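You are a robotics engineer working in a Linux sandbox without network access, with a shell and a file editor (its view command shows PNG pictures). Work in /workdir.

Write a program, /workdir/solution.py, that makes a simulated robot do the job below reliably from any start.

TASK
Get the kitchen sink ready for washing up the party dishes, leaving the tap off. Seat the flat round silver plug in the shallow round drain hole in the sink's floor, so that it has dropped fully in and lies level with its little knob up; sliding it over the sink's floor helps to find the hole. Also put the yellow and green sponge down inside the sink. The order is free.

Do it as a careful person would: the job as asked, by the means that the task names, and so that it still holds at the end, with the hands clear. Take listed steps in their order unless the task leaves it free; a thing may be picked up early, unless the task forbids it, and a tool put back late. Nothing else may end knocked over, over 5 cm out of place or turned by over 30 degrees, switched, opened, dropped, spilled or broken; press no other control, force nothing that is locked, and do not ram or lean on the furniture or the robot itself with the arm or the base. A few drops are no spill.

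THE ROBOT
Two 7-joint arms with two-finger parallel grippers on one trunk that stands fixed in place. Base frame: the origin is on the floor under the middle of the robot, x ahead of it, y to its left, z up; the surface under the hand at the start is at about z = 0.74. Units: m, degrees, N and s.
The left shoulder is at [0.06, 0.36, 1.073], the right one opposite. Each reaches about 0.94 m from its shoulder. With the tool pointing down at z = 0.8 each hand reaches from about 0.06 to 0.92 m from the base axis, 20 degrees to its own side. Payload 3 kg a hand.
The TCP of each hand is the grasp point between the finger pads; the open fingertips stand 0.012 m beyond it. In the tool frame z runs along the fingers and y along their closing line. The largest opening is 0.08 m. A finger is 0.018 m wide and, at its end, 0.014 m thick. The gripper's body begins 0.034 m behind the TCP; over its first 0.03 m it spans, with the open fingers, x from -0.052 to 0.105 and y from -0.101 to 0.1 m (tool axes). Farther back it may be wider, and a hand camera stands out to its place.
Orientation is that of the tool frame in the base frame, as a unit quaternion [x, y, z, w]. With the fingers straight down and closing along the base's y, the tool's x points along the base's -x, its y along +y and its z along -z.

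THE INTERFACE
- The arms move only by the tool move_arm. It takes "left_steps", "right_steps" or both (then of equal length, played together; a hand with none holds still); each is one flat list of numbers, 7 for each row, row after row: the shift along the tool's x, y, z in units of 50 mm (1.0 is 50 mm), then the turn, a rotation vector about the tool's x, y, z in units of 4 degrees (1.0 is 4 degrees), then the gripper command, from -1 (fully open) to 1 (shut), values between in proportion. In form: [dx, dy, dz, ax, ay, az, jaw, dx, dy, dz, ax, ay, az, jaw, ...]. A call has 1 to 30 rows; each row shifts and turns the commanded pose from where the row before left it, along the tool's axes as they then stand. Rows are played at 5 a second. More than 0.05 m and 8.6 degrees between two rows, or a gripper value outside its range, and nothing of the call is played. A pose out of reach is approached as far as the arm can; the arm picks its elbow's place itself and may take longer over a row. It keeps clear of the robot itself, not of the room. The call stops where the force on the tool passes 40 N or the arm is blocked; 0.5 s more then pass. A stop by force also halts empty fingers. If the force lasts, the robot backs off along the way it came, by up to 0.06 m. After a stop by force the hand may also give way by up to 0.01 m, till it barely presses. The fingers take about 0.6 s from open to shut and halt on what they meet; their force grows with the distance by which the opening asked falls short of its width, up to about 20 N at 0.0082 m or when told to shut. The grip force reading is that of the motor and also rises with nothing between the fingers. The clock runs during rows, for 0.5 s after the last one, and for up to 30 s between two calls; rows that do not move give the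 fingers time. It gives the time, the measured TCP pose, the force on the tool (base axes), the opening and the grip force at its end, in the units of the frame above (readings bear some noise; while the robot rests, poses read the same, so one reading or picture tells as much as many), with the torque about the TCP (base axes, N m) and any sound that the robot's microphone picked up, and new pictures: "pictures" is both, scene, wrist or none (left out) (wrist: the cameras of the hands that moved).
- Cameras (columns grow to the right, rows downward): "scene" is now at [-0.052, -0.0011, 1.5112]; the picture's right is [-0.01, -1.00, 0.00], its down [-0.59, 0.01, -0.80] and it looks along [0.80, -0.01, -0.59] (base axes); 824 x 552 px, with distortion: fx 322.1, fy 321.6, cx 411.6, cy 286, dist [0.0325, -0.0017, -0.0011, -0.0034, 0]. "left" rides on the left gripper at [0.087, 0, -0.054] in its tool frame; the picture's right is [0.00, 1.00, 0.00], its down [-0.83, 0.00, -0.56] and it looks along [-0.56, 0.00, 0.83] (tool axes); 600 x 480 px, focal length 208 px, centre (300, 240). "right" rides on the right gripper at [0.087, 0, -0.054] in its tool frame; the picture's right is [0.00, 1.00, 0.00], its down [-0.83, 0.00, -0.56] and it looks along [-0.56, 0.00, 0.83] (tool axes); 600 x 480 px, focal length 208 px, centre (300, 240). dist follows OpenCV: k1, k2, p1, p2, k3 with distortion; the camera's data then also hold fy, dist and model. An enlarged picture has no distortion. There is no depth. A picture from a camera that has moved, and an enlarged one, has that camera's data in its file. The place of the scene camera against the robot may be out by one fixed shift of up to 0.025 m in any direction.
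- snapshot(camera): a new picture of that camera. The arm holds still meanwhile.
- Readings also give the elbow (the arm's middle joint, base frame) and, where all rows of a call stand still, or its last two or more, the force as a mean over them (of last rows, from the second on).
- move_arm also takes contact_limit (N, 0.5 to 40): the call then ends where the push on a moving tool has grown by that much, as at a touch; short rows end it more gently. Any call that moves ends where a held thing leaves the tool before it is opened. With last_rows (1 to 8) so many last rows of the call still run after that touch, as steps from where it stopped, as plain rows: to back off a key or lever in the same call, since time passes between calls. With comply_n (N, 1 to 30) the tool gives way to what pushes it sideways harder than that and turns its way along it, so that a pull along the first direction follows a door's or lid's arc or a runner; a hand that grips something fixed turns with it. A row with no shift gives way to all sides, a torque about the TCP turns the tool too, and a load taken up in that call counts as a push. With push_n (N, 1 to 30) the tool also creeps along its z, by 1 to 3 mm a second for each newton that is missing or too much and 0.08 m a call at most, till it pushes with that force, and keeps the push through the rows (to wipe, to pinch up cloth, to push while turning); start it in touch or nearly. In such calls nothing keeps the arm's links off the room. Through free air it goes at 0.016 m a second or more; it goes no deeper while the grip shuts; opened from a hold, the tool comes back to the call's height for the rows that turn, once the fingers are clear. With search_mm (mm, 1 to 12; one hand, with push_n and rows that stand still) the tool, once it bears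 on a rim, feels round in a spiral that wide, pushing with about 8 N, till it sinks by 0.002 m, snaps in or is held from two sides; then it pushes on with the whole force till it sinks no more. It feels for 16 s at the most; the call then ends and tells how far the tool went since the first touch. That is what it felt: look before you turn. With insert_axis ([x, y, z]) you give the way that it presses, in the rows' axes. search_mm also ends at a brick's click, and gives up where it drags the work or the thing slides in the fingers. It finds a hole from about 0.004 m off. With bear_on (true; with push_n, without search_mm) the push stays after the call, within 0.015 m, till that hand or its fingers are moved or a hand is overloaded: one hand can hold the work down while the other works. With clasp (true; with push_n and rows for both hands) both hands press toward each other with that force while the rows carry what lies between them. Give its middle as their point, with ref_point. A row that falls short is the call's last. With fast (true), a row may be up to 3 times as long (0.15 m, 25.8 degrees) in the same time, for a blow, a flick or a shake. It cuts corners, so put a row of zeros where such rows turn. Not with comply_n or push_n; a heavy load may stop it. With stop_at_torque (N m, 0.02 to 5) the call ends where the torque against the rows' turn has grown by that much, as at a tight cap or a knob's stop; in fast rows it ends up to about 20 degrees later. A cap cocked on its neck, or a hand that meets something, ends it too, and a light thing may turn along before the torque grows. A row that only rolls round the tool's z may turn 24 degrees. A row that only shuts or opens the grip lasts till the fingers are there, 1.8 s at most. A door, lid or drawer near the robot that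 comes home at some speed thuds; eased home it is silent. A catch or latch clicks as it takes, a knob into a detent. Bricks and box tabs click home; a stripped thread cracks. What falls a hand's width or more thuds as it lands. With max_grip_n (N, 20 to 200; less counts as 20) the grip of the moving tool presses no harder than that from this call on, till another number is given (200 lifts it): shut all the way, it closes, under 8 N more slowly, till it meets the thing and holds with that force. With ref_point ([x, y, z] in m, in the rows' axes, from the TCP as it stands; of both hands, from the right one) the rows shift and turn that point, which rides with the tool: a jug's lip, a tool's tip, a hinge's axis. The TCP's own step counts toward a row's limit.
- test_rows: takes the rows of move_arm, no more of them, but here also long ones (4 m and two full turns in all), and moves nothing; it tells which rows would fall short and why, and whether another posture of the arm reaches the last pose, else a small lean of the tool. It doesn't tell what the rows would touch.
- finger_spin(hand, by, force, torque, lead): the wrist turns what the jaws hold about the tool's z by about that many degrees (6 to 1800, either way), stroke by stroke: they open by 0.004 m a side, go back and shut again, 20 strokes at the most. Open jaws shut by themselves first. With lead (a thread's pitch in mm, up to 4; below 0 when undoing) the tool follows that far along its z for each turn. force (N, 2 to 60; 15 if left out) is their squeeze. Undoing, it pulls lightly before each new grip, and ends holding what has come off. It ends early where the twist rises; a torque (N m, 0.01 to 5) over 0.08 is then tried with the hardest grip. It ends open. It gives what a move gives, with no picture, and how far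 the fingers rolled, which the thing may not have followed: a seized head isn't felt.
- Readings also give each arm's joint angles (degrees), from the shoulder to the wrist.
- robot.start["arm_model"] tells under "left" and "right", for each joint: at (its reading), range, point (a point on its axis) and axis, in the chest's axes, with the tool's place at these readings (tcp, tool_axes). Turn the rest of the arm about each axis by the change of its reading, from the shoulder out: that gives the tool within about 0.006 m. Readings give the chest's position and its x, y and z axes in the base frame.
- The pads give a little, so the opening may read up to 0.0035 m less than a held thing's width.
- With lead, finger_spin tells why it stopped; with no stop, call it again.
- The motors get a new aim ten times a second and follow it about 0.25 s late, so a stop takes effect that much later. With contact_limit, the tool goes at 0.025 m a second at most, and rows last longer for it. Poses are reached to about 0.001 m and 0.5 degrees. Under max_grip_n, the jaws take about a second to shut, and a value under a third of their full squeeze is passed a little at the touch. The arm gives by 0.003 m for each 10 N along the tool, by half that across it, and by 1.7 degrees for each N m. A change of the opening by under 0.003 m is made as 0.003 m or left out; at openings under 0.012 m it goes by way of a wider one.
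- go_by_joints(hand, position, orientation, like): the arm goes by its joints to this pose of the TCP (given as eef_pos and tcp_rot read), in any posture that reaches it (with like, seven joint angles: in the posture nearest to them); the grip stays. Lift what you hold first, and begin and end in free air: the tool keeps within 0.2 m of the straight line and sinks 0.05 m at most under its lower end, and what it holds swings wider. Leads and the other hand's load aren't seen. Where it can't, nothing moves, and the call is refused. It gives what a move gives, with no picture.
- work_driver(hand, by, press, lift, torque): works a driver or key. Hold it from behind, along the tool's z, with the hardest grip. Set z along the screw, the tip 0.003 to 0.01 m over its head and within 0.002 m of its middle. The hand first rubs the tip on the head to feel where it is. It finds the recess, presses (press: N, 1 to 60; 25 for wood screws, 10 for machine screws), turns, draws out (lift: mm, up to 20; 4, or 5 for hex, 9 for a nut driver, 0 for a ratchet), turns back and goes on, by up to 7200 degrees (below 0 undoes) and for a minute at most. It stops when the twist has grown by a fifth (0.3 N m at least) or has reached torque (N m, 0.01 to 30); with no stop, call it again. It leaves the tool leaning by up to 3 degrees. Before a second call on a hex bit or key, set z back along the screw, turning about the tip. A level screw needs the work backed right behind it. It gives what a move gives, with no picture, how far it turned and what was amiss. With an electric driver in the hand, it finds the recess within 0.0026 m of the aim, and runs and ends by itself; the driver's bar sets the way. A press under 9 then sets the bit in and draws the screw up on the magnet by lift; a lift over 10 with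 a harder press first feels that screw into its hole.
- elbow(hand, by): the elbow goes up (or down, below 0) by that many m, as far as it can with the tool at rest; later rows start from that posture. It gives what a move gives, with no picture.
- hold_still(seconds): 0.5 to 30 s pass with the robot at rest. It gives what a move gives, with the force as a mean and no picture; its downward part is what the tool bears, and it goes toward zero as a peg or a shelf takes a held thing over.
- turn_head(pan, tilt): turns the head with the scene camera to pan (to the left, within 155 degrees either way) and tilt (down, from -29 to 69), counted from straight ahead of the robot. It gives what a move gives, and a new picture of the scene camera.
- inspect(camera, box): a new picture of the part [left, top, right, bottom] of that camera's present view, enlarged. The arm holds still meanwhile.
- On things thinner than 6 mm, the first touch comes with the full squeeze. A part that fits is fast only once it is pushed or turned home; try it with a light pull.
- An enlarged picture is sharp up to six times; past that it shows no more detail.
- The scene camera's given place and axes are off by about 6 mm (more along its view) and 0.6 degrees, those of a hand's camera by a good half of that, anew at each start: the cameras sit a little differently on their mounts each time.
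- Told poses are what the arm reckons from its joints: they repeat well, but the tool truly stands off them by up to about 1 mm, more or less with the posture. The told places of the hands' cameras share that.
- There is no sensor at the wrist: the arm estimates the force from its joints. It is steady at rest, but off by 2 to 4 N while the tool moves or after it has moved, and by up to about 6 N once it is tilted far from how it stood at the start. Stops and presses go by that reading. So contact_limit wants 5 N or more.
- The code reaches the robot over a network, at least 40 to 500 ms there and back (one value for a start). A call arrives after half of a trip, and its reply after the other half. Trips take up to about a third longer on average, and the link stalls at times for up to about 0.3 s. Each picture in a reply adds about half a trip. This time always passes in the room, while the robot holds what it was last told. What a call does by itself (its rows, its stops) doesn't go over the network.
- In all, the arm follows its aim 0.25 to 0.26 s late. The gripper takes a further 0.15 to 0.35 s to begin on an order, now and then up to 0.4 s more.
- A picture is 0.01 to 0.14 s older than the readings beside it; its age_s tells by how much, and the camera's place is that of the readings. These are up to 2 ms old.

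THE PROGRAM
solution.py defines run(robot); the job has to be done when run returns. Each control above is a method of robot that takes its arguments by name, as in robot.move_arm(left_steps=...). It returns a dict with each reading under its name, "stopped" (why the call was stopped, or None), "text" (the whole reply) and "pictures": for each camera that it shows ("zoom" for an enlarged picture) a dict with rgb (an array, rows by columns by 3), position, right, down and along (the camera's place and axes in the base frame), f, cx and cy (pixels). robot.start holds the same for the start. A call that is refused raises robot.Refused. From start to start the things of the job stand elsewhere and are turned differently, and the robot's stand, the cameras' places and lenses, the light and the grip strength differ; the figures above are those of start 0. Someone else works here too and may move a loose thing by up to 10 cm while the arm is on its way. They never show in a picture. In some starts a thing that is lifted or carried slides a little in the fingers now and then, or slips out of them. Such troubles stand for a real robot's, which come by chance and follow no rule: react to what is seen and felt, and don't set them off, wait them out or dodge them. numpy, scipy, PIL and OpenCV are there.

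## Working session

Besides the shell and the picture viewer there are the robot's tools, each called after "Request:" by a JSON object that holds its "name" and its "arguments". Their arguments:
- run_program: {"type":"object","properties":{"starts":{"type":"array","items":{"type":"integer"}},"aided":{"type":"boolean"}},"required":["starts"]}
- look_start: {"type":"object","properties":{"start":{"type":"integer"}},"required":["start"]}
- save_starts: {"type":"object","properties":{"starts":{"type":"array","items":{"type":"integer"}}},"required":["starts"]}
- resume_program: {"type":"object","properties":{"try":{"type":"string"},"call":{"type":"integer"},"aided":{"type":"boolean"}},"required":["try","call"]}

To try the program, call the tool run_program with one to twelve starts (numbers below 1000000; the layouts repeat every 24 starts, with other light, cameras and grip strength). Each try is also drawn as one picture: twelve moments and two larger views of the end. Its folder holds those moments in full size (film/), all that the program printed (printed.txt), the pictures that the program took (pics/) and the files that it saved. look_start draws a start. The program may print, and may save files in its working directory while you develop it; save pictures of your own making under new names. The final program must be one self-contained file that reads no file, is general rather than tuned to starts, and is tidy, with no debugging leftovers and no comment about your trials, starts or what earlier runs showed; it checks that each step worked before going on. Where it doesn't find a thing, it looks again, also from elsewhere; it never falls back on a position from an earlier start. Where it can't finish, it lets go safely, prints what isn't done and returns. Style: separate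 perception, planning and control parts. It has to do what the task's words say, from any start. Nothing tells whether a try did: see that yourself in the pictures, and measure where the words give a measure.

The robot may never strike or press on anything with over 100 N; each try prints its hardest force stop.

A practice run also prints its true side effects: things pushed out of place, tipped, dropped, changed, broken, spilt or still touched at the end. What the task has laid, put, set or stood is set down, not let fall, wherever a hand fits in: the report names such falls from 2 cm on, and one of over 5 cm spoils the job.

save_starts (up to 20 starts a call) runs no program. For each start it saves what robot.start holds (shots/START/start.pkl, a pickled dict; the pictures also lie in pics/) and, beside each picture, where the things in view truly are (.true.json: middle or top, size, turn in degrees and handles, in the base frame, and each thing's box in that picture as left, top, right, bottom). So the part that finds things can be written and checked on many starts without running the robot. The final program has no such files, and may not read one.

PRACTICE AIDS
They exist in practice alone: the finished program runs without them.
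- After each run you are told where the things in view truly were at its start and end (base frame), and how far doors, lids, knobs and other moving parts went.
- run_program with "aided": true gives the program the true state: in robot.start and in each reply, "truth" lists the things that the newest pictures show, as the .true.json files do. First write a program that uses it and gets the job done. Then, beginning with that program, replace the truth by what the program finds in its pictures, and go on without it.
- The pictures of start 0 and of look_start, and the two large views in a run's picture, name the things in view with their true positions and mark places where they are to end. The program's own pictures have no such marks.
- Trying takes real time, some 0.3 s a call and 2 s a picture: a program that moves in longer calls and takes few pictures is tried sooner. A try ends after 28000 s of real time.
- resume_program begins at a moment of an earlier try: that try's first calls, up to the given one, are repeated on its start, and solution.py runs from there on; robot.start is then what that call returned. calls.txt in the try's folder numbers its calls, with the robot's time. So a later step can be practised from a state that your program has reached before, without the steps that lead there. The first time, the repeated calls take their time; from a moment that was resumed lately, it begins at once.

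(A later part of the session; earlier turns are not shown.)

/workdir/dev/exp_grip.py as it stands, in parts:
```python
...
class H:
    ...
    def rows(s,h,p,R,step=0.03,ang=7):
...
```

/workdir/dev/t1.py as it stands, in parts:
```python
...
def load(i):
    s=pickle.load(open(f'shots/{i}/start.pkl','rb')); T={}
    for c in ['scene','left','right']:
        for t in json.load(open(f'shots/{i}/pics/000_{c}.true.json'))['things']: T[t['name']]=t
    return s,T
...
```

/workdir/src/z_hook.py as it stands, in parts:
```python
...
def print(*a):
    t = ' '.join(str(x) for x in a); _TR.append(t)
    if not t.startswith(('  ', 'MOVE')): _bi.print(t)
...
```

```bash
cd /workdir && cat src/d_do.py src/z_hook.py
```

```text
# ------------------------------------------------------------------------------------------------
# Control
# ------------------------------------------------------------------------------------------------

OPEN, HALF_OPEN, ASTRIDE_KNOB, SHUT = -1.0, 0.0, 0.25, 1.0
ROWS_PER_CALL, ROW_SHIFT, ROW_TURN = 30, 0.05, 4.0
FAST, SLOW, CREEP = 0.04, 0.01, 0.003  # length of a row
TOUCH_FORCE, GUARD_FORCE = 6, 12
HELD_WIDTH = {PLUG: (0.014, 0.025), SPONGE: (0.004, 0.07)}
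DRAG_DEPTH = {PLUG: 0.005, SPONGE: 0.012}
SEAT_TOLERANCE = 0.003
ROUNDS, ATTEMPTS = 2, 12


class Mishap(Exception):
    """A step did not go as planned; the thing has to be looked for and taken anew."""


class Slip(Mishap):
    """The thing left the fingers."""


class Arm:
    """Moves one arm through poses and keeps track of the pose that it was last told."""

    def __init__(self, robot, side):
        self.robot, self.side = robot, side
        self.reading = robot.start
        self.jaw = OPEN
        self.aim = self.measured
        self.camera_offset = np.zeros(3)  # from its told place, in the tool's axes

    @property
    def measured(self):
        return np.array(self.reading[self.side + "_eef_pos"]), Rotation.from_quat(self.reading[self.side + "_tcp_rot"])

    @property
    def pose(self):
        position, rotation = self.aim
        _, across, along = rotation.as_matrix().T
        yaw = bearing(across) - 90
        pitch = np.degrees(np.arctan2(along[:2] @ heading(yaw), -along[2]))
        return arm_pose(self.side, position, yaw, pitch)

    @property
    def width(self):
        return self.reading[self.side + "_gripper_width"]

    def _path(self, route, length, angle):
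        """Short steps along the route, and one more at its end for the hand to settle."""
        return [pose for a, b in zip([self.pose] + route, route) for pose in a.steps_to(b, length, angle)] + route[-1:]

    def _rows(self, path):
        rows, (position, rotation) = [], self.aim
        for pose in path:
            shift = rotation.inv().apply(pose.position - position)
            turn = (rotation.inv() * pose.rotation).as_rotvec(degrees=True)
            rows += [*(shift / ROW_SHIFT), *(turn / ROW_TURN), self.jaw]
            position, rotation = pose.position, pose.rotation
        return {self.side + "_steps": [float(value) for value in rows]}

    def can_follow(self, route):
        path = self._path(route, 0.25, 60)[:ROWS_PER_CALL]
        return "every row is in reach" in self.robot.test_rows(**self._rows(path))["text"]

    def play(self, route, length, touch=None):
        """Follow the route; tells whether a touch of this force ended it."""
        path = self._path(route, length, 7)
        for first in range(0, len(path), ROWS_PER_CALL):
            part = path[first:first + ROWS_PER_CALL]
            self.reading = self.robot.move_arm(**self._rows(part), **({"contact_limit": touch} if touch else {}))
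            self.aim = part[-1].position, part[-1].rotation
            stopped = self.reading["stopped"]
            if stopped and "as much as was asked" in stopped:
                self.aim = self.measured[0], self.aim[1]
                return True
            if stopped or "out of reach" in self.reading["text"]:
                self.aim = self.measured
            if stopped:
                raise Slip("it slipped out of the fingers") if "left the tool" in stopped else Mishap(stopped)
        return False

    def move(self, route, length=FAST):
        """Follow the route through free air and make sure that the hand got to its end."""
        for part in (route, route[-1:]):
            self.play(part, length)
            miss = distance(self.measured[0], route[-1].position)
            if miss < 0.0015:
                return
            self.aim = self.measured[0], self.aim[1]
        if miss > 0.01:
            raise Mishap("the arm fell short")

    def feel(self, goal, force=TOUCH_FORCE, length=CREEP):
        """Go toward the goal until something resists twice at the same place; tells whether it did."""
        last = None
        for _ in range(6):
            if not self.play([goal], length, force):
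                return False
            if last is not None and distance(self.measured[0], last) < 0.002:
                break
            last = self.measured[0]
        return True

    def approach(self, goal):
        """Go to the goal warily, and come back a little where something is in the way."""
        start = self.pose
        if self.feel(goal, GUARD_FORCE, SLOW) and distance(self.pose.position, goal.position) > 0.005:
            self.move(self.pose.steps_to(start, 0.03, 360)[:1] or [start], SLOW)
            raise Mishap("something is in the hand's way")

    def set_jaw(self, jaw):
        if jaw != self.jaw:
            self.jaw = jaw
            self.reading = self.robot.move_arm(**{self.side + "_steps": [0.0] * 6 + [jaw]})

    def _own_parts(self):
        """The corners of the fingers and of the gripper's body, which its camera sees."""
        position, rotation = self.measured
        finger = [(-0.004, 0.017), (0.019, 0.017), (-0.004, -0.05), (0.033, -0.05)]
        parts = [[[x, sign * (self.width / 2 + y), z] for x in (-0.015, 0.015) for y, z in finger] for sign in (-1, 1)]
        parts.append(list(product((-0.05, 0.034), (-0.11, 0.11), (-0.03, -0.06))))
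        return [position + rotation.apply(part) for part in parts]

    def _view(self, picture):
        return View(picture, self.measured[1].apply(self.camera_offset), self._own_parts())

    def look(self):
        return self._view(self.robot.snapshot(camera=self.side)["pictures"][self.side])

    def look_closely(self, view, points):
        """An enlarged picture of the part of the view that holds these points."""
        pixels = np.clip(view.project(points), 0, np.array(view.open.shape[::-1]) - 1)
        box = [int(value) for value in (*pixels.min(0), *pixels.max(0))]
        return self._view(self.robot.inspect(camera=self.side, box=box)["pictures"]["zoom"])


def square(xy, half, z):
    return lifted(xy + half * np.array(list(product((-1, 1), repeat=2))), z)


class Job:
    """Looks, plans and acts until the plug and the sponge are seen where they belong."""

    def __init__(self, robot):
        self.robot = robot
        self.arms = {side: Arm(robot, side) for side in SIDES}
        self.planner = None
        self.expected = {}  # where each thing was last seen or let go
        self.fallen = set()

    # Getting about

    def rest(self, side):
        arm, goal = self.arms[side], Planner.rest_pose(side)
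        if distance(arm.pose.position, goal.position) < 0.01:
            return
        if self.planner:
            arm.move(self.planner.empty_route(side, arm.pose, goal))
        else:
            arm.move([pulled_in(side, arm.pose.at_height(goal.z)), goal])

    def use(self, side):
        """This side's arm, once the other one is out of its way."""
        self.rest(SIDES[1 - SIDES.index(side)])
        return self.arms[side]

    def travel(self, side, goal):
        arm = self.use(side)
        arm.move(self.planner.empty_route(side, arm.pose, goal))
        return arm

    # Looking

    def find_bearings(self):
        """Find the sink, and a first hint of the things, with the head; then measure the drain."""
        for side in SIDES:
            self.rest(side)
        for pan in (None, -25, 25, 0):
            reply = self.robot.snapshot(camera="scene") if pan is None else self.robot.turn_head(pan=pan, tilt=38)
            view = View(reply["pictures"]["scene"])
            sink = find_sink(view)
            if sink is None:
                continue
            self.planner = Planner(sink)
            for kind, find in ((PLUG, find_plug), (SPONGE, find_sponge)):
                thing = find(view, sink, sink.centre, 0.75, False)
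                self.expected[kind] = thing.xy if thing else sink.centre
            if self.look_into_bowl(0.07):
                return
        raise Mishap("the sink's drain is nowhere to be seen")

    def calibrate(self):
        """The hand's camera sits a little off its told place: with the hand turned round, the drain seems to move."""
        planner = self.planner
        pose, first = planner.bowl_view_pose(), planner.sink.drain
        arm = self.travel(planner.side, replace(pose, yaw=pose.yaw + 180 * INWARD[planner.side]))
        second = self.pick_out_drain(arm, arm.look(), 0.025)
        if second is not None:
            arm.camera_offset = pose.rotation.inv().apply(lifted((second - first) / 2, 0))
            planner.sink = planner.sink.with_drain_at((first + second) / 2)

    def note(self, found, in_bowl):
        things = self.planner.things
        for kind, thing in found.items():
            if thing:
                things[kind], self.expected[kind] = thing, thing.xy
            elif kind in things and things[kind].in_bowl == in_bowl:
                del things[kind]

    def pick_out_drain(self, arm, view, doubt):
        sink = self.planner.sink
        return find_drain(arm.look_closely(view, square(sink.drain, doubt + 0.06, FLOOR_Z)), sink, doubt)

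    def pick_out_plug(self, arm, view, near, reach, in_bowl):
        """Enlarge the places that may show the plug, until one of them does."""
        sink = self.planner.sink
        for spot in plug_spots(view, sink, near, reach, in_bowl, 0.7):
            close = arm.look_closely(view, square(spot, 0.07, FLOOR_Z if in_bowl else WORKTOP_Z))
            plug = find_plug(close, sink, spot, 0.015, in_bowl)
            if plug:
                return plug
        return None

    def look_into_bowl(self, drain_doubt=0.012):
        """Note what lies in the bowl; tells whether the open drain was seen."""
        planner = self.planner
        arm = self.travel(planner.side, planner.bowl_view_pose())
        arm.set_jaw(OPEN)
        view = arm.look()
        drain = self.pick_out_drain(arm, view, drain_doubt)
        if drain is not None:
            planner.sink = planner.sink.with_drain_at(drain)
        self.note({PLUG: self.pick_out_plug(arm, view, planner.sink.centre, 0.26, True),
                   SPONGE: find_sponge(view, planner.sink, planner.sink.centre, 0.26, True)}, True)
        return drain is not None

    def look_at_worktop(self, spot):
        planner = self.planner
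        arm = self.travel(*planner.worktop_view_pose(spot))
        arm.set_jaw(OPEN)
        view = arm.look()
        found = {}
        if not planner.lies_in_bowl(PLUG):
            found[PLUG] = self.pick_out_plug(arm, view, spot, 0.35, False)
        if not planner.lies_in_bowl(SPONGE):
            found[SPONGE] = find_sponge(view, planner.sink, spot, 0.35, False)
        self.note(found, False)
        planner.worktop = WorktopMap(view, planner.sink, spot, [thing for thing in found.values() if thing])

    def locate(self, kind):
        """Look where the thing should be, then in the bowl and along the worktop."""
        planner = self.planner
        expected = self.expected[kind]
        for spot in [expected] + sorted(planner.search_spots(), key=lambda spot: distance(spot, expected)):
            planner.things.pop(kind, None)
            if planner.sink.inside_bowl(spot) > 0:
                self.look_into_bowl()
            else:
                self.look_at_worktop(spot)
            if kind in planner.things:
                return planner.things[kind]
        return None

    def is_home(self, kind):
        if self.planner is None or not self.planner.lies_in_bowl(kind):
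            return False
        thing = self.planner.things[kind]
        off_drain = distance(thing.xy, self.planner.sink.drain)
        return off_drain < SEAT_TOLERANCE if kind == PLUG else off_drain > PLUG_RADIUS + thing.size[1] / 2

    # Handling

    def reach_for(self, arm, thing, move):
        """Bring the hand over the thing; returns the thing and the move as seen from there."""
        hover = pulled_in(arm.side, move.contact.raised(HOVER), SPAN_MAX - 0.002)
        route = self.planner.empty_route(arm.side, arm.pose, hover)
        high = [pose for pose in route if pose.z > TRAVEL_Z - 0.01]
        if thing.in_bowl:
            arm.move(route)
        else:
            arm.move(high or [arm.pose])
            arm.approach(hover)
        seen = find_again(arm.look(), self.planner.sink, thing)
        if seen is None or distance(seen.xy, thing.xy) > 0.02 or abs(turn_between(thing, seen)) > 15:
            raise Mishap("it is no longer where it was seen")
        shift, rise = seen.xy - thing.xy, grip_height(seen) - grip_height(thing)
        contact = move.contact.shifted(shift).raised(rise)
        if move.way == CARRY:
            contact, goal = replace(contact, yaw=contact.yaw + turn_between(thing, seen)), move.goal.raised(rise)
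        else:
            goal = move.goal.shifted(shift)
        arm.move([contact.raised(0.035)], SLOW)
        return seen, replace(move, contact=contact, goal=goal)

    def grip(self, arm, thing, pose):
        arm.approach(pose.raised(0.007) if thing.kind == PLUG else pose)
        if not lies_in_place(arm.look(), self.planner.sink, thing):
            raise Mishap("it is no longer between the fingers")
        if thing.kind == PLUG:
            arm.set_jaw(HALF_OPEN)
            arm.feel(pose.raised(-0.008))
            arm.move([arm.pose.raised(0.0015)])
        arm.set_jaw(SHUT)
        self.check_hold(arm, thing)

    @staticmethod
    def check_hold(arm, thing):
        least, most = HELD_WIDTH[thing.kind]
        if not least < arm.width < most:
            raise Slip("the fingers do not hold it")

    def set_down(self, arm, thing):
        """Lower what the hand holds until it bears on the surface below; press the plug home in the drain."""
        arm.feel(arm.pose.at_height(self.planner.sink.surface(arm.pose.xy) + grip_height(thing) - 0.006))
        if self.planner.is_at_drain(thing.kind, arm.pose.xy):
            arm.feel(arm.pose.raised(-0.005), GUARD_FORCE)
        self.fallen.discard(thing.kind)

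    def carry(self, arm, thing, move):
        self.grip(arm, thing, move.contact)
        route = self.planner.carry_route(thing, move)
        try:
            arm.move(route[:1], SLOW)
            self.check_hold(arm, thing)
            arm.move(route[1:] or route)
            self.check_hold(arm, thing)
        except Slip:
            self.fallen.add(thing.kind)
            raise
        except (Mishap, self.robot.Refused):
            with suppress(Mishap):
                arm.move([arm.pose.at_height(max(arm.pose.z, route[0].z)), route[0]], SLOW)
            self.set_down(arm, thing)
            raise
        self.set_down(arm, thing)

    def slide(self, arm, thing, move):
        self.grip(arm, thing, move.contact)
        arm.play([move.goal.at_height(arm.pose.z)], CREEP)
        self.set_down(arm, thing)

    @staticmethod
    def drag(arm, thing, move):
        arm.set_jaw(ASTRIDE_KNOB)
        arm.feel(move.contact.raised(-DRAG_DEPTH[thing.kind]))
        pressed = arm.pose.raised(-0.003)
        arm.play([pressed, move.goal.at_height(pressed.z)], SLOW)
        arm.move([arm.pose.raised(0.03)], SLOW)

    def choose(self, thing):
        """The best planned move that the robot's own kinematics can follow."""
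        planner = self.planner
        for move in planner.moves(thing):
            arm = self.use(move.side)
            onward = planner.carry_route(thing, move) if move.way == CARRY else []
            if arm.can_follow(planner.empty_route(move.side, arm.pose, move.contact) + onward + [move.goal]):
                return move
        return None

    def handle(self, thing, move):
        arm = self.use(move.side)
        arm.set_jaw(OPEN)
        try:
            thing, move = self.reach_for(arm, thing, move)
            {CARRY: self.carry, SLIDE: self.slide, DRAG: self.drag}[move.way](arm, thing, move)
        finally:
            self.expected[thing.kind] = arm.pose.xy
            self.let_go(arm)

    @staticmethod
    def let_go(arm):
        arm.set_jaw(OPEN)
        arm.move([pulled_in(arm.side, arm.pose.raised(0.04), SPAN_MAX - 0.002)], SLOW)

    def bring_home(self, kind):
        for _ in range(ATTEMPTS):
            try:
                thing = self.locate(kind)
                if thing is None:
                    print(f"The {kind} is nowhere to be seen.")
                    return
                if self.is_home(kind) and kind not in self.fallen:
                    return
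                move = self.choose(thing)
                if move is None:
                    print(f"Neither hand can get at the {kind}.")
                    return
                self.handle(thing, move)
            except (Mishap, self.robot.Refused) as mishap:
                print(f"Trying the {kind} again: {mishap}.")

    def undone(self):
        return [kind for kind in (PLUG, SPONGE) if not self.is_home(kind)]

    def work(self):
        """Every look into the bowl judges both things, so one that was disturbed is taken up again."""
        self.find_bearings()
        self.calibrate()
        for _ in range(ROUNDS):
            for kind in self.undone():
                self.bring_home(kind)

    def withdraw(self):
        for side in SIDES:
            with suppress(Mishap, self.robot.Refused):
                self.rest(side)


def turn_between(before, after):
    """How far a thing's length has turned."""
    return (after.yaw - before.yaw + 90) % 180 - 90


def run(robot):
    job = Job(robot)
    try:
        job.work()
    except (Mishap, robot.Refused) as mishap:
        print(f"Cannot go on: {mishap}.")
    job.withdraw()
    for kind in job.undone():
        print("Not done:", "the plug is not seated in the drain." if kind == PLUG else "the sponge is not in the sink.")
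    if not job.undone():
        print("The plug is seated in the drain and the sponge lies in the sink.")


# ---- development hook (not part of the final program)
import pickle as _pk, builtins as _bi
_TR = []
def print(*a):
    t = ' '.join(str(x) for x in a); _TR.append(t)
    if not t.startswith(('  ', 'MOVE')): _bi.print(t)
_LOG = []
_STATE = dict(truth={}, n=0, last=None)
def _syaw(t):
    c = np.array(t['corners'])[:, :2]; e = max([c[1] - c[0], c[2] - c[1]], key=np.linalg.norm); return bearing(e)
class _Spy:
    def __init__(s, r): s._r = r; s.start = r.start; s.Refused = r.Refused; s._take(r.start)
    def _take(s, rep):
        if rep.get('pictures') and rep.get('truth') is not None:
            new = {t['name']: t for t in rep['truth']}
            _STATE['truth'] = {**_STATE['truth'], **new} if 'zoom' in rep['pictures'] else new
    def __getattr__(s, name):
        f = getattr(s._r, name)
        def g(**k):
            rep = f(**k); _STATE['n'] += 1; s._take(rep)
            if name == 'move_arm':
                h = 'left' if 'left_steps' in k else 'right'; _STATE['last'] = rep
                print('  #%d t%.1f %s rows %d %s -> %s w %.4f F %s E %s %s' % (_STATE['n'], rep['time'], h[0], len(k[h + '_steps']) // 7, k.get('contact_limit', ''), rep[h + '_eef_pos'], rep[h + '_gripper_width'], rep[h + '_force'], np.round(rep[h + '_elbow'], 2).tolist(), (rep['stopped'] or '')[:90]))
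            if name == 'move_arm' and 'short' in rep['text']: print('  #SHORT', [l for l in rep['text'].split('\n') if 'short' in l], rep[h + '_joint angles'])
            if name == 'test_rows' and 'every row' not in rep['text']: print('  #%d test' % _STATE['n'], rep['text'][:300].replace('\n', ' '))
            for cam, p in (rep.get('pictures') or {}).items():
                l = _STATE['last'] or s.start
                _LOG.append(dict(n=_STATE['n'], cam=cam, src=k.get('camera'), pic={a: b for a, b in p.items() if a != 'rgb'}, truth=_STATE['truth'], calls=[],
                                 read={a: b for a, b in l.items() if a.endswith(('_pos', '_rot', '_width'))}))
            return rep
        return g
_run, _choose = run, Job.choose
def _err(kind, got):
    t = _STATE['truth'].get(kind)
    if not t: return 'no truth'
    txt = 'true %s tilt %s top %s' % (t['centre'], t.get('tilt'), t.get('top_z'))
    if got is None: return txt
    e = 'err %s' % np.round((got.xy - t['centre'][:2]) * 1000, 1).tolist()
    if kind == SPONGE and 'corners' in t: e += ' yaw %d h %.3f' % ((got.yaw - _syaw(t) + 90) % 180 - 90, got.size[2])
    return e + ' ' + txt
def _wrap(name, kind):
    f = globals()[name]
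    def g(view, sink, near, reach, in_bowl, *a):
        got = f(view, sink, near, reach, in_bowl, *a)
        _LOG[-1]['calls'].append((name, sink.centre, sink.yaw, near, reach, in_bowl))
        if name != 'plug_spots': print('    see #%d' % _STATE['n'], name[5:], 'bowl' if in_bowl else 'top', 'r%.3f' % reach, got and np.round(got.xy, 4), _err(kind, got))
        return got
    globals()[name] = g
_wrap('find_plug', PLUG); _wrap('find_sponge', SPONGE); _wrap('plug_spots', PLUG)
_lies, _find_drain = lies_in_place, find_drain
def lies_in_place(view, sink, thing):
    ok = _lies(view, sink, thing); _LOG[-1]['calls'].append(('place', sink.centre, sink.yaw, thing.__dict__, 0, thing.in_bowl))
    print('    in place', thing.kind, ok, _err(thing.kind, thing)); return ok
def find_drain(view, sink, reach, *a):
    got = _find_drain(view, sink, reach, *a); t = _STATE['truth'].get('kitchen sink plug hole')
    if a: return got
    if t: _STATE['drain'] = np.array(t['top'][:2])
    true = _STATE.get('drain')
    _LOG[-1]['calls'].append(('drain', sink.centre, sink.yaw, sink.drain, reach, True))
    print('    see drain', None if got is None else np.round(got, 4), 'err', None if got is None or true is None else np.round((got - true) * 1000, 1))
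    return got
_vw = Arm._view
def _view(self, picture):
    _LOG[-1]['off'] = self.measured[1].apply(self.camera_offset); return _vw(self, picture)
Arm._view = _view
def _pp(p): return '%s y%.0f p%.0f' % (np.round(p.position, 3), p.yaw, p.pitch)
def _c(self, thing):
    m = _choose(self, thing)
    if m: print('MOVE', thing.kind, m.side, m.way, _pp(m.contact), '->', _pp(m.goal), 'gaps %.3f %.3f' % (self.planner.gap(m.side, m.contact), self.planner.gap(m.side, m.goal)))
    return m
Job.choose = _c
def run(robot):
    _LOG.clear(); _TR.clear(); _STATE.update(truth={}, n=0, last=None, drain=None)
    try: _run(_Spy(robot))
    finally: _pk.dump(_LOG, open('log.pkl', 'wb')); open('trace.txt', 'w').write('\n'.join(_TR) + '\n')
```

```bash
cd /workdir && ls runs | tail -30 && cut -c1-220 runs/021_start220/trace.txt | grep -v "see " | head -120
```

```text
017_start57
017_start66
018_start31
018_start57
018_start90
019_start200
019_start201
019_start202
019_start203
019_start204
019_start205
019_start206
019_start207
019_start208
019_start209
019_start210
019_start211
020_start0
021_start212
021_start213
021_start214
021_start215
021_start216
021_start217
021_start218
021_start219
021_start220
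021_start221
021_start222
021_start223
  #1 t3.0 l rows 11  -> [0.3594, 0.4199, 1.2697] w 0.0800 F [-1.3, -1.4, 0.2] E [-0.1, 0.37, 1.36] 
  #2 t6.1 r rows 10  -> [0.3599, -0.4203, 1.2703] w 0.0800 F [0.2, 1.3, -0.2] E [-0.1, -0.36, 1.36] 
  #4 t14.3 r rows 19  -> [0.77, -0.2854, 1.0001] w 0.0800 F [0.8, 0.1, 0.2] E [0.3, -0.34, 1.29] 
  #8 t23.8 r rows 30  -> [0.7615, -0.289, 1.0009] w 0.0800 F [0.1, 0.6, -0.2] E [0.3, -0.39, 1.29] 
  #9 t25.2 r rows 2  -> [0.7616, -0.2891, 1.0008] w 0.0800 F [0.3, 0.7, -0.3] E [0.3, -0.39, 1.29] 
  #12 t33.7 r rows 30  -> [0.4517, -0.3896, 1.2535] w 0.0800 F [1.3, 0.1, -1.8] E [-0.01, -0.28, 1.38] 
  #13 t36.2 r rows 8  -> [0.3595, -0.42, 1.2699] w 0.0800 F [1.2, 0.0, 0.0] E [-0.06, -0.22, 1.35] 
  #14 t39.8 l rows 13  -> [0.7161, 0.134, 1.1993] w 0.0800 F [-1.9, -3.0, 0.2] E [0.28, 0.29, 1.31] 
MOVE plug left carry [0.827 0.079 0.932] y-185 p-10 -> [0.687 0.045 0.932] y-185 p-10 gaps 0.049 0.049
  #18 t48.5 l rows 26  -> [0.7523, 0.1069, 1.2006] w 0.0800 F [-0.4, -0.5, -0.8] E [0.29, 0.31, 1.3] 
  #19 t58.7 l rows 24 12 -> [0.8265, 0.0793, 0.9919] w 0.0800 F [-0.5, -2.2, 0.4] E [0.35, 0.28, 1.19] 
  #21 t61.7 l rows 6  -> [0.8265, 0.0799, 1.0313] w 0.0800 F [0.7, -0.2, -0.8] E [0.35, 0.27, 1.19] 
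Trying the plug again: it is no longer where it was seen.
  #22 t68.7 l rows 30  -> [0.711, 0.1207, 1.1993] w 0.0800 F [0.2, -0.4, -0.7] E [0.27, 0.29, 1.31] 
  #23 t69.8 l rows 1  -> [0.7106, 0.1205, 1.1997] w 0.0800 F [-0.8, 0.4, 0.3] E [0.27, 0.29, 1.31] 
MOVE plug left carry [0.796 0.135 0.93 ] y-17 p0 -> [0.687 0.051 0.93 ] y-17 p0 gaps 0.047 0.047
  #27 t74.0 l rows 2  -> [0.7235, 0.1568, 1.1994] w 0.0800 F [-1.6, -2.0, -0.8] E [0.28, 0.3, 1.31] 
  #28 t84.1 l rows 24 12 -> [0.7963, 0.1351, 0.9905] w 0.0800 F [-0.9, -0.7, 0.6] E [0.34, 0.28, 1.22] 
  #30 t86.7 l rows 4  -> [0.7952, 0.1345, 0.9651] w 0.0800 F [-0.9, -1.4, 0.5] E [0.34, 0.28, 1.22] 
  #31 t89.0 l rows 4 12 -> [0.7956, 0.1343, 0.9376] w 0.0800 F [-0.2, -1.4, 0.8] E [0.34, 0.28, 1.21] 
    in place plug True err [3.2, -0.9] true [0.792, 0.135, 0.923] tilt 0 top None
  #33 t91.4 l rows 1  -> [0.7956, 0.1343, 0.9377] w 0.0400 F [-0.1, -1.4, 0.7] E [0.34, 0.28, 1.21] 
  #34 t93.5 l rows 7 6 -> [0.7954, 0.1343, 0.9296] w 0.0400 F [-1.6, -0.1, 1.5] E [0.35, 0.28, 1.21] stopped in row 5 (left hand): the force on the tool changed by as much as was asked; the c
  #35 t95.0 l rows 4 6 -> [0.7954, 0.1342, 0.9295] w 0.0400 F [-0.9, 1.2, 1.3] E [0.35, 0.28, 1.21] stopped in row 3 (left hand): the force on the tool changed by as much as was asked; the c
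  #36 t96.4 l rows 2  -> [0.7953, 0.1342, 0.9306] w 0.0400 F [0.1, 0.5, -0.2] E [0.35, 0.28, 1.21] 
  #37 t98.0 l rows 1  -> [0.7952, 0.1341, 0.9306] w 0.0204 F [0.1, 0.0, -0.4] E [0.35, 0.28, 1.21] 
  #38 t99.8 l rows 4  -> [0.7957, 0.1334, 0.9542] w 0.0204 F [-0.7, -2.2, -0.1] E [0.34, 0.28, 1.22] 
  #39 t101.8 l rows 5  -> [0.6871, 0.0511, 0.9552] w 0.0000 F [-0.8, -1.1, -0.6] E [0.28, 0.27, 1.29] stopped in row 5 (left hand): the held thing left the tool; the commanded pose is now the 
  #40 t103.6 l rows 1  -> [0.6872, 0.0512, 0.9551] w 0.0800 F [-0.9, -0.9, -0.9] E [0.28, 0.27, 1.29] 
  #41 t105.8 l rows 6  -> [0.6869, 0.0513, 0.9953] w 0.0800 F [0.7, -2.5, -1.9] E [0.27, 0.27, 1.3] 
Trying the plug again: it slipped out of the fingers.
  #42 t111.4 l rows 23  -> [0.3592, 0.4196, 1.27] w 0.0800 F [-0.7, -1.0, -0.3] E [-0.1, 0.38, 1.36] 
  #43 t115.7 r rows 16  -> [0.6176, 0.0088, 1.1991] w 0.0800 F [-0.4, 0.4, -1.0] E [0.28, -0.31, 1.31] 
  #44 t117.1 r rows 2  -> [0.6198, 0.007, 1.2003] w 0.0800 F [-0.6, 1.3, -0.7] E [0.28, -0.31, 1.31] 
MOVE plug right carry [0.69  0.058 0.93 ] y139 p0 -> [ 0.822 -0.29   0.76 ] y134 p0 gaps 0.047 0.050
  #48 t125.0 r rows 17  -> [0.6401, 0.0242, 1.2005] w 0.0800 F [-0.4, 0.7, 0.3] E [0.31, -0.29, 1.27] 
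  #49 t134.7 r rows 23 12 -> [0.6898, 0.0575, 0.9914] w 0.0800 F [0.6, 0.3, 0.7] E [0.35, -0.29, 1.19] 
  #51 t137.3 r rows 4  -> [0.6903, 0.0563, 0.9662] w 0.0800 F [-0.4, 1.0, -0.2] E [0.36, -0.29, 1.19] 
  #52 t139.6 r rows 4 12 -> [0.6901, 0.0563, 0.9383] w 0.0800 F [-0.9, 1.4, 0.0] E [0.36, -0.29, 1.18] 
    in place plug True err [-0.5, -0.9] true [0.691, 0.058, 0.923] tilt 0 top None
  #54 t142.3 r rows 1  -> [0.6901, 0.0563, 0.9385] w 0.0400 F [-0.9, 1.4, -0.1] E [0.36, -0.29, 1.18] 
  #55 t144.6 r rows 7 6 -> [0.6906, 0.0564, 0.9286] w 0.0400 F [0.3, 0.6, 0.6] E [0.36, -0.29, 1.17] stopped in row 7 (right hand): the force on the tool changed by as much as was asked; the 
  #56 t146.3 r rows 4 6 -> [0.6905, 0.0565, 0.9286] w 0.0400 F [0.1, 0.5, 0.2] E [0.36, -0.29, 1.17] stopped in row 3 (right hand): the force on the tool changed by as much as was asked; the 
  #57 t147.6 r rows 2  -> [0.6906, 0.0564, 0.93] w 0.0400 F [0.1, 0.7, -0.5] E [0.36, -0.29, 1.17] 
  #58 t149.2 r rows 1  -> [0.6906, 0.0564, 0.93] w 0.0196 F [0.2, 0.5, -0.3] E [0.36, -0.29, 1.17] 
  #59 t151.0 r rows 4  -> [0.69, 0.0569, 0.9552] w 0.0196 F [0.1, 0.1, -1.8] E [0.36, -0.29, 1.18] 
  #60 t152.8 r rows 16  -> [0.7415, -0.0756, 0.9549] w 0.0000 F [-0.7, 0.4, -1.2] E [0.36, -0.37, 1.2] stopped in row 4 (right hand): the held thing left the tool; the commanded pose is now the
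  #61 t154.8 r rows 1  -> [0.7418, -0.0759, 0.9546] w 0.0800 F [-0.1, 0.2, -1.3] E [0.36, -0.37, 1.2] 
  #62 t157.0 r rows 6  -> [0.7414, -0.0752, 0.9951] w 0.0800 F [1.0, 0.1, -0.6] E [0.36, -0.36, 1.21] 
Trying the plug again: it slipped out of the fingers.
  #63 t163.6 r rows 28  -> [0.7619, -0.2886, 0.9994] w 0.0800 F [-0.4, 0.7, -0.6] E [0.31, -0.43, 1.27] 
  #67 t171.1 r rows 20  -> [0.3596, -0.4207, 1.2685] w 0.0800 F [0.7, 1.1, -1.6] E [-0.03, -0.19, 1.34] 
  #68 t172.4 r rows 2  -> [0.3602, -0.4208, 1.2703] w 0.0800 F [0.7, 1.1, -1.8] E [-0.03, -0.19, 1.34] 
  #69 t175.8 l rows 11  -> [0.6423, 0.1565, 1.1995] w 0.0800 F [-1.1, -1.4, 0.9] E [0.19, 0.32, 1.37] 
  #70 t177.1 l rows 2  -> [0.6431, 0.1589, 1.2005] w 0.0800 F [-0.7, -2.5, -0.1] E [0.19, 0.32, 1.37] 
  #73 t182.7 l rows 11  -> [0.3604, 0.4206, 1.2697] w 0.0800 F [-1.2, -3.0, 0.4] E [-0.1, 0.39, 1.36] 
MOVE plug right carry [0.717 0.003 0.93 ] y29 p0 -> [ 0.822 -0.289  0.76 ] y29 p0 gaps 0.047 0.050
  #75 t187.3 r rows 16  -> [0.6682, -0.023, 1.1997] w 0.0800 F [0.2, 0.2, -0.9] E [0.24, -0.18, 1.28] 
  #76 t197.1 r rows 23 12 -> [0.7166, 0.0037, 0.9911] w 0.0800 F [0.4, 1.0, -0.8] E [0.26, -0.14, 1.22] 
  #78 t199.7 r rows 4  -> [0.7115, 0.0053, 0.9663] w 0.0800 F [1.1, 1.1, -0.6] E [0.25, -0.14, 1.21] 
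  #79 t201.0 r rows 2  -> [0.7114, 0.0052, 0.9651] w 0.0800 F [1.1, 1.2, -0.5] E [0.25, -0.14, 1.21] 
  #80 t203.3 r rows 4 12 -> [0.712, 0.0048, 0.9375] w 0.0800 F [0.2, 1.2, 0.3] E [0.26, -0.13, 1.2] 
    in place plug True err [1.1, 0.6] true [0.711, 0.004, 0.925] tilt 3 top None
  #82 t206.0 r rows 1  -> [0.712, 0.0048, 0.9376] w 0.0400 F [0.2, 1.3, 0.4] E [0.26, -0.13, 1.2] 
  #83 t207.8 r rows 7 6 -> [0.712, 0.0046, 0.9329] w 0.0400 F [-0.4, 1.4, 0.5] E [0.26, -0.13, 1.2] stopped in row 5 (right hand): the force on the tool changed by as much as was asked; the 
  #84 t209.4 r rows 5 6 -> [0.712, 0.0045, 0.9329] w 0.0400 F [-0.4, 1.4, 0.0] E [0.26, -0.13, 1.2] stopped in row 3 (right hand): the force on the tool changed by as much as was asked; the 
  #85 t210.8 r rows 2  -> [0.7116, 0.0047, 0.9342] w 0.0400 F [-0.4, 1.4, -1.0] E [0.26, -0.13, 1.2] 
  #86 t212.5 r rows 1  -> [0.7117, 0.0047, 0.9343] w 0.0192 F [-0.3, 1.2, -0.8] E [0.26, -0.13, 1.2] 
  #87 t214.3 r rows 4  -> [0.7121, 0.0047, 0.9548] w 0.0192 F [0.5, 0.2, -2.4] E [0.26, -0.14, 1.21] 
  #88 t218.1 r rows 14  -> [0.8233, -0.2884, 0.7849] w 0.0192 F [0.8, 0.0, -2.1] E [0.36, -0.24, 1.11] 
  #89 t221.0 r rows 12 6 -> [0.8236, -0.2882, 0.7633] w 0.0192 F [1.1, 0.4, 0.2] E [0.37, -0.25, 1.1] stopped in row 10 (right hand): the force on the tool changed by as much as was asked; the
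  #90 t222.7 r rows 5 6 -> [0.8233, -0.2886, 0.7627] w 0.0192 F [1.0, 0.2, -0.2] E [0.37, -0.25, 1.1] stopped in row 4 (right hand): the force on the tool changed by as much as was asked; the 
  #91 t224.3 r rows 3 12 -> [0.8237, -0.2887, 0.7624] w 0.0192 F [-2.5, -0.4, 8.1] E [0.37, -0.25, 1.1] 
  #92 t226.5 r rows 1  -> [0.8236, -0.2886, 0.7624] w 0.0796 F [1.1, 0.6, -0.8] E [0.37, -0.25, 1.1] 
  #93 t228.7 r rows 6  -> [0.8228, -0.2886, 0.7974] w 0.0796 F [0.5, 0.4, -1.8] E [0.36, -0.24, 1.12] 
  #94 t232.4 r rows 13  -> [0.7618, -0.2882, 0.9992] w 0.0796 F [0.5, -0.7, -0.6] E [0.29, -0.21, 1.25] 
  #98 t239.7 r rows 19  -> [0.3597, -0.4214, 1.2689] w 0.0796 F [2.4, 0.4, -2.0] E [-0.0, -0.15, 1.32] 
  #99 t241.1 r rows 2  -> [0.3597, -0.4202, 1.27] w 0.0796 F [2.1, -0.3, -2.0] E [-0.0, -0.15, 1.32] 
  #100 t244.3 l rows 11  -> [0.6876, 0.3039, 1.1985] w 0.0800 F [-1.0, -1.3, -0.5] E [0.21, 0.34, 1.36] 
  #101 t245.7 l rows 2  -> [0.6869, 0.3048, 1.2008] w 0.0800 F [-0.2, -1.7, -0.4] E [0.21, 0.34, 1.36] 
MOVE sponge left carry [0.768 0.3   0.929] y25 p0 -> [0.595 0.165 0.929] y25 p0 gaps 0.026 0.046
  #104 t249.4 l rows 6  -> [0.753, 0.3015, 1.1998] w 0.0800 F [-2.4, -1.3, -1.2] E [0.29, 0.33, 1.3] 
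  #105 t259.0 l rows 23 12 -> [0.7661, 0.3002, 0.9888] w 0.0800 F [-0.8, -0.8, -0.7] E [0.3, 0.33, 1.29] 
  #107 t261.5 l rows 4  -> [0.7652, 0.3001, 0.9641] w 0.0800 F [1.5, -1.4, 0.5] E [0.3, 0.32, 1.29] 
  #108 t262.9 l rows 2  -> [0.7671, 0.3013, 0.9641] w 0.0800 F [-1.5, -2.4, -0.8] E [0.3, 0.32, 1.29] 
  #109 t265.5 l rows 5 12 -> [0.7674, 0.3011, 0.929] w 0.0800 F [-0.8, -0.7, 1.3] E [0.31, 0.32, 1.27] 
    in place sponge True err [0.1, 0.8] yaw 0 h 0.032 true [0.767, 0.3, 0.926] tilt None top 0.942
  #111 t270.3 l rows 1  -> [0.7672, 0.3014, 0.9293] w 0.0216 F [-1.0, -2.3, 0.6] E [0.31, 0.32, 1.27] 
  #112 t272.1 l rows 4  -> [0.7671, 0.3014, 0.9534] w 0.0216 F [-0.2, 0.6, 1.0] E [0.31, 0.32, 1.28] 
  #113 t274.4 l rows 7  -> [0.5945, 0.1665, 0.9553] w 0.0216 F [-0.7, -0.2, 0.4] E [0.2, 0.31, 1.37] 
  #114 t275.8 l rows 2  -> [0.5957, 0.1658, 0.9538] w 0.0216 F [-0.1, -1.1, 2.1] E [0.2, 0.31, 1.36] 
  #115 t279.3 l rows 12 6 -> [0.5956, 0.1659, 0.9278] w 0.0216 F [-1.5, -0.6, 1.5] E [0.21, 0.3, 1.36] stopped in row 12 (left hand): the force on the tool changed by as much as was asked; the 
  #116 t280.9 l rows 3 6 -> [0.5957, 0.1659, 0.9276] w 0.0216 F [-2.4, -0.3, 2.1] E [0.21, 0.3, 1.36] stopped in row 3 (left hand): the force on the tool changed by as much as was asked; the c
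  #117 t282.7 l rows 1  -> [0.596, 0.1656, 0.9268] w 0.0800 F [-0.2, -1.0, -0.3] E [0.21, 0.3, 1.36] 
  #118 t284.9 l rows 6  -> [0.596, 0.1656, 0.967] w 0.0800 F [1.0, -0.4, -1.2] E [0.19, 0.31, 1.37] 
  #119 t289.4 l rows 17  -> [0.3631, 0.422, 1.2698] w 0.0800 F [-0.8, -0.6, 0.4] E [-0.09, 0.43, 1.35] 
  #120 t290.8 l rows 2  -> [0.3605, 0.4199, 1.2698] w 0.0800 F [-0.1, -0.9, -0.3] E [-0.1, 0.43, 1.35] 
  #121 t295.0 r rows 16  -> [0.5359, 0.1112, 1.2009] w 0.0796 F [-0.8, 1.1, -0.4] E [0.14, -0.12, 1.28] 
  #122 t296.3 r rows 2  -> [0.5384, 0.1095, 1.2] w 0.0796 F [-1.2, 1.7, -0.5] E [0.14, -0.12, 1.28] 
MOVE sponge right carry [0.593 0.164 0.929] y26 p0 -> [ 0.79  -0.419  0.759] y-76 p0 gaps 0.046 0.033
  #125 t300.3 r rows 4  -> [0.5568, 0.1272, 1.1999] w 0.0796 F [-1.3, 1.0, -0.7] E [0.18, -0.12, 1.26] 
  #126 t310.0 r rows 23 12 -> [0.5952, 0.1634, 0.9891] w 0.0796 F [-0.2, -0.2, 0.2] E [0.18, -0.07, 1.18] 
  #128 t312.6 r rows 4  -> [0.595, 0.1646, 0.9644] w 0.0796 F [0.6, 0.5, 0.0] E [0.18, -0.07, 1.17] 
  #129 t314.0 r rows 2  -> [0.5931, 0.1646, 0.9646] w 0.0796 F [1.5, 0.4, -0.5] E [0.17, -0.07, 1.17] 
  #130 t316.5 r rows 5 12 -> [0.5934, 0.1645, 0.9288] w 0.0796 F [0.3, 0.6, 0.1] E [0.17, -0.06, 1.16] 
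    in place sponge True err [-2.1, -0.2] yaw 0 h 0.032 true [0.595, 0.165, 0.926] tilt None top 0.942
  #132 t320.9 r rows 1  -> [0.5936, 0.1645, 0.9292] w 0.0208 F [-0.1, 0.9, 0.2] E [0.17, -0.07, 1.16] 
  #133 t322.7 r rows 4  -> [0.5932, 0.1645, 0.954] w 0.0208 F [0.2, 0.6, -3.5] E [0.17, -0.07, 1.17] 
  #134 t328.1 r rows 22  -> [0.7942, -0.4174, 0.7839] w 0.0208 F [0.0, 1.3, -0.4] E [0.36, -0.24, 1.08] 
  #135 t329.5 r rows 2  -> [0.7897, -0.4194, 0.7838] w 0.0208 F [1.1, 1.2, -1.0] E [0.36, -0.23, 1.08] 
  #136 t332.8 r rows 12 6 -> [0.7903, -0.4199, 0.7578] w 0.0208 F [-0.2, 0.5, 1.4] E [0.36, -0.24, 1.07] stopped in row 12 (right hand): the force on the tool changed by as much as was asked; the
  #137 t334.5 r rows 3 6 -> [0.7903, -0.4196, 0.7576] w 0.0208 F [0.5, 0.1, 0.9] E [0.36, -0.24, 1.07] stopped in row 3 (right hand): the force on the tool changed by as much as was asked; the 
  #138 t336.3 r rows 1  -> [0.7902, -0.4196, 0.7573] w 0.0796 F [0.4, 0.2, -0.6] E [0.36, -0.24, 1.07] 
  #139 t338.4 r rows 6  -> [0.7903, -0.4196, 0.7968] w 0.0796 F [0.1, 1.3, -1.2] E [0.36, -0.23, 1.09] 
  #140 t344.0 r rows 23  -> [0.7615, -0.289, 0.9997] w 0.0796 F [0.4, 0.1, -1.5] E [0.29, -0.18, 1.21] 
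  #144 t351.3 r rows 19  -> [0.3577, -0.4217, 1.2669] w 0.0796 F [-0.4, 1.2, -0.8] E [0.05, -0.11, 1.29] 
  #145 t352.7 r rows 2  -> [0.3602, -0.4199, 1.2703] w 0.0796 F [-1.6, 0.8, -2.3] E [0.05, -0.12, 1.29] 
The plug is seated in the drain and the sponge lies in the sink.
```

```bash
cd /workdir && python3 - <<'E'
import re,glob
import numpy as np
for d in sorted(glob.glob('runs/019_*')+glob.glob('runs/021_*')):
    try: t=open(d+'/trace.txt').read()
    except: continue
    out={'l':[], 'r':[]}
    for m in re.finditer(r'#(\d+) t([\d.]+) ([lr]) rows.*?-> (\[.*?\]).*? E (\[.*?\])',t):
        out[m[3]].append((eval(m[4]),eval(m[5])))
    s=d
    for h,v in out.items():
        if len(v)<3: continue
        sh=np.array([0.06,0.36 if h=='l' else -0.36,1.073])
        angs=[]
        for p,e in v:
            w=np.array(p)+[0,0,0.207]; a=(w-sh); a/=np.linalg.norm(a)
            e=np.array(e)-sh; e-= (e@a)*a
            up=np.array([0,0,1.])-a[2]*a; up/=np.linalg.norm(up); left=np.cross(up,a)
            angs.append(np.degrees(np.arctan2(e@left,e@up)))
        s+=f' | {h} swivel min {min(angs):.0f} max {max(angs):.0f} last {angs[-1]:.0f} Elast {v[-1][1]}'
    print(s)
E
```

```text
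runs/019_start200 | l swivel min -4 max 16 last -4 Elast [-0.09, 0.31, 1.36] | r swivel min -57 max 29 last 29 Elast [-0.04, -0.19, 1.34]
runs/019_start201 | l swivel min -8 max 17 last 2 Elast [-0.09, 0.34, 1.36] | r swivel min -48 max 69 last 45 Elast [0.02, -0.14, 1.31]
runs/019_start202 | l swivel min -1 max 10 last 4 Elast [-0.1, 0.35, 1.36] | r swivel min -44 max 26 last 26 Elast [-0.04, -0.21, 1.34]
runs/019_start203 | r swivel min -24 max 10 last -6 Elast [-0.1, -0.36, 1.36]
runs/019_start204 | l swivel min 2 max 12 last 8 Elast [-0.1, 0.37, 1.36] | r swivel min -17 max 10 last 10 Elast [-0.08, -0.28, 1.36]
runs/019_start205 | r swivel min -18 max 3 last -4 Elast [-0.1, -0.35, 1.36]
runs/019_start206 | l swivel min 0 max 10 last 2 Elast [-0.1, 0.34, 1.36] | r swivel min -24 max 2 last -0 Elast [-0.09, -0.33, 1.36]
runs/019_start207 | l swivel min -4 max 18 last 6 Elast [-0.1, 0.36, 1.36] | r swivel min -30 max 12 last 12 Elast [-0.08, -0.27, 1.36]
runs/019_start208 | l swivel min -1 max 18 last 6 Elast [-0.1, 0.36, 1.36] | r swivel min -40 max 6 last 6 Elast [-0.09, -0.3, 1.36]
runs/019_start209 | l swivel min -7 max 24 last 22 Elast [-0.1, 0.44, 1.35] | r swivel min -44 max 25 last 25 Elast [-0.05, -0.21, 1.34]
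runs/019_start210 | l swivel min -13 max 16 last 12 Elast [-0.1, 0.39, 1.36] | r swivel min -120 max 6 last -4 Elast [-0.1, -0.35, 1.36]
runs/019_start211 | l swivel min -8 max 3 last -8 Elast [-0.09, 0.29, 1.36] | r swivel min -26 max 8 last 0 Elast [-0.09, -0.33, 1.36]
runs/021_start212 | l swivel min -10 max 19 last -10 Elast [-0.08, 0.28, 1.36] | r swivel min -25 max 16 last 16 Elast [-0.07, -0.25, 1.35]
runs/021_start213 | l swivel min -6 max 26 last 26 Elast [-0.1, 0.46, 1.34] | r swivel min -25 max 6 last 6 Elast [-0.09, -0.3, 1.36]
runs/021_start214 | l swivel min -1 max 14 last 10 Elast [-0.1, 0.38, 1.36] | r swivel min -24 max 14 last 14 Elast [-0.07, -0.26, 1.35]
runs/021_start215 | r swivel min -15 max 7 last -0 Elast [-0.1, -0.33, 1.36]
runs/021_start216 | l swivel min 2 max 14 last 14 Elast [-0.1, 0.4, 1.35] | r swivel min -17 max 66 last 42 Elast [0.01, -0.15, 1.32]
runs/021_start217 | l swivel min -1 max 18 last 6 Elast [-0.1, 0.36, 1.36] | r swivel min -26 max 8 last 8 Elast [-0.08, -0.29, 1.36]
runs/021_start218 | r swivel min -21 max 11 last 10 Elast [-0.08, -0.28, 1.36]
runs/021_start219 | r swivel min -28 max 10 last 10 Elast [-0.08, -0.28, 1.36]
runs/021_start220 | l swivel min -6 max 20 last 20 Elast [-0.1, 0.43, 1.35] | r swivel min -56 max 76 last 53 Elast [0.05, -0.12, 1.29]
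runs/021_start221 | l swivel min -7 max 12 last 6 Elast [-0.1, 0.36, 1.36] | r swivel min -30 max 6 last 6 Elast [-0.09, -0.3, 1.36]
runs/021_start222 | r swivel min -20 max 11 last -4 Elast [-0.1, -0.35, 1.36]
runs/021_start223 | l swivel min -24 max 37 last -20 Elast [-0.06, 0.23, 1.35]
```

```bash
cd /workdir && ls runs/021_start220 && cat runs/021_start220/printed.txt && tail -5 runs/021_start220/calls.txt && python3 - <<'E'
import pickle
L=pickle.load(open('runs/021_start220/log.pkl','rb')) if __import__('os').path.exists('runs/021_start220/log.pkl') else None
t=L[-1]['truth']
for k,v in t.items(): print(k,v)
E
cat dev/summ.py; cat dev/ed.py
```

```text
calls.txt
film
film.png
log.pkl
pics
printed.txt
solution.py
trace.txt
Trying the plug again: it is no longer where it was seen.
Trying the plug again: it slipped out of the fingers.
Trying the plug again: it slipped out of the fingers.
The plug is seated in the drain and the sponge lies in the sink.
141 344.5 s snapshot
142 345.2 s inspect
143 346.1 s inspect
144 351.3 s move_arm
145 352.7 s move_arm
plug {'name': 'plug', 'centre': [0.823, -0.289, 0.753], 'size': [0.068, 0.068, 0.027], 'yaw': 101.0, 'tilt': 0, 'foot_top_z': [0.74, 0.767], 'handles': [[0.823, -0.289, 0.762]]}
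kitchen sink plug hole {'name': 'kitchen sink plug hole', 'top': [0.823, -0.29, 0.74], 'size': [0.024, 0.024], 'yaw': -90.0}
sponge {'name': 'sponge', 'centre': [0.79, -0.421, 0.756], 'corners': [[0.807, -0.37, 0.769], [0.749, -0.385, 0.757], [0.772, -0.472, 0.769], [0.83, -0.457, 0.769]], 'top_z': 0.772}
sink bowl inside {'name': 'sink bowl inside', 'top': [0.793, -0.29, 0.74], 'size': [0.436, 0.346], 'yaw': -90.0}
tap lever {'name': 'tap lever', 'centre': [1.028, -0.35, 0.982], 'handles': [[1.028, -0.355, 1.048]], 'moves': 'turns', 'axis': [0.0, -1.0, 0.0], 'pivot': [1.028, -0.336, 0.962], 'now': 0.0, 'shut_open': [0.0, 40.0]}
tap spout {'name': 'tap spout', 'centre': [0.989, -0.357, 1.182], 'handles': [[0.933, -0.455, 1.146]], 'moves': 'turns', 'axis': [0.0, 0.0, 1.0], 'pivot': [1.028, -0.29, 1.002], 'now': 60.0, 'shut_open': [0.0, 60.0]}
induction plate heat dial {'name': 'induction plate heat dial', 'centre': [0.577, 0.46, 0.947], 'handles': [[0.578, 0.46, 0.947]], 'moves': 'turns', 'axis': [-0.98, 0.0, 0.22], 'pivot': [0.587, 0.46, 0.944], 'now': 210.0, 'shut_open': [210.0, 0.0]}
measuring jug {'name': 'measuring jug', 'centre': [0.965, -0.66, 0.982], 'size': [0.173, 0.12, 0.145], 'yaw': 0.0, 'tilt': 0, 'foot_top_z': [0.91, 1.055], 'handles': [[1.045, -0.66, 0.99]]}
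import sys,re,glob
for d in sys.argv[1:]:
    import os; L=open(d+('/trace.txt' if os.path.exists(d+'/trace.txt') else '/printed.txt')).read().split('\n'); print('==',d)
    for prev,l in zip(['']+L,L):
        if l.startswith('MOVE'): print('  ',re.sub(r'\s+',' ',l)[5:])
        elif 'left the tool' in l: print('      LOST',re.sub(r'\s+',' ',l)[:95])
        elif l.startswith('  #') and 'stopped' in l and 'as much as was asked' not in l: print('      STOP',l[:200])
        elif l.startswith('  #SHORT'): print('     ',l[:260])
        elif l.startswith('  #') and ' test ' in l:
            if ' test ' not in prev: print('      ',l[:160])
        elif l and not l.startswith('  ') and 'slipped out' not in l: print('   >',l[:200])
A,B,C,D,Z=('/workdir/src/'+x for x in('a_head.py','b_see.py','c_plan.py','d_do.py','z_hook.py'))
def sub(f,a,b,cnt=1):
    s=open(f).read(); assert a in s,(f,a); open(f,'w').write(s.replace(a,b,cnt))
def between(f,a,b,new):
    s=open(f).read(); i=s.index(a); j=s.index(b,i); open(f,'w').write(s[:i]+new+s[j:])
```

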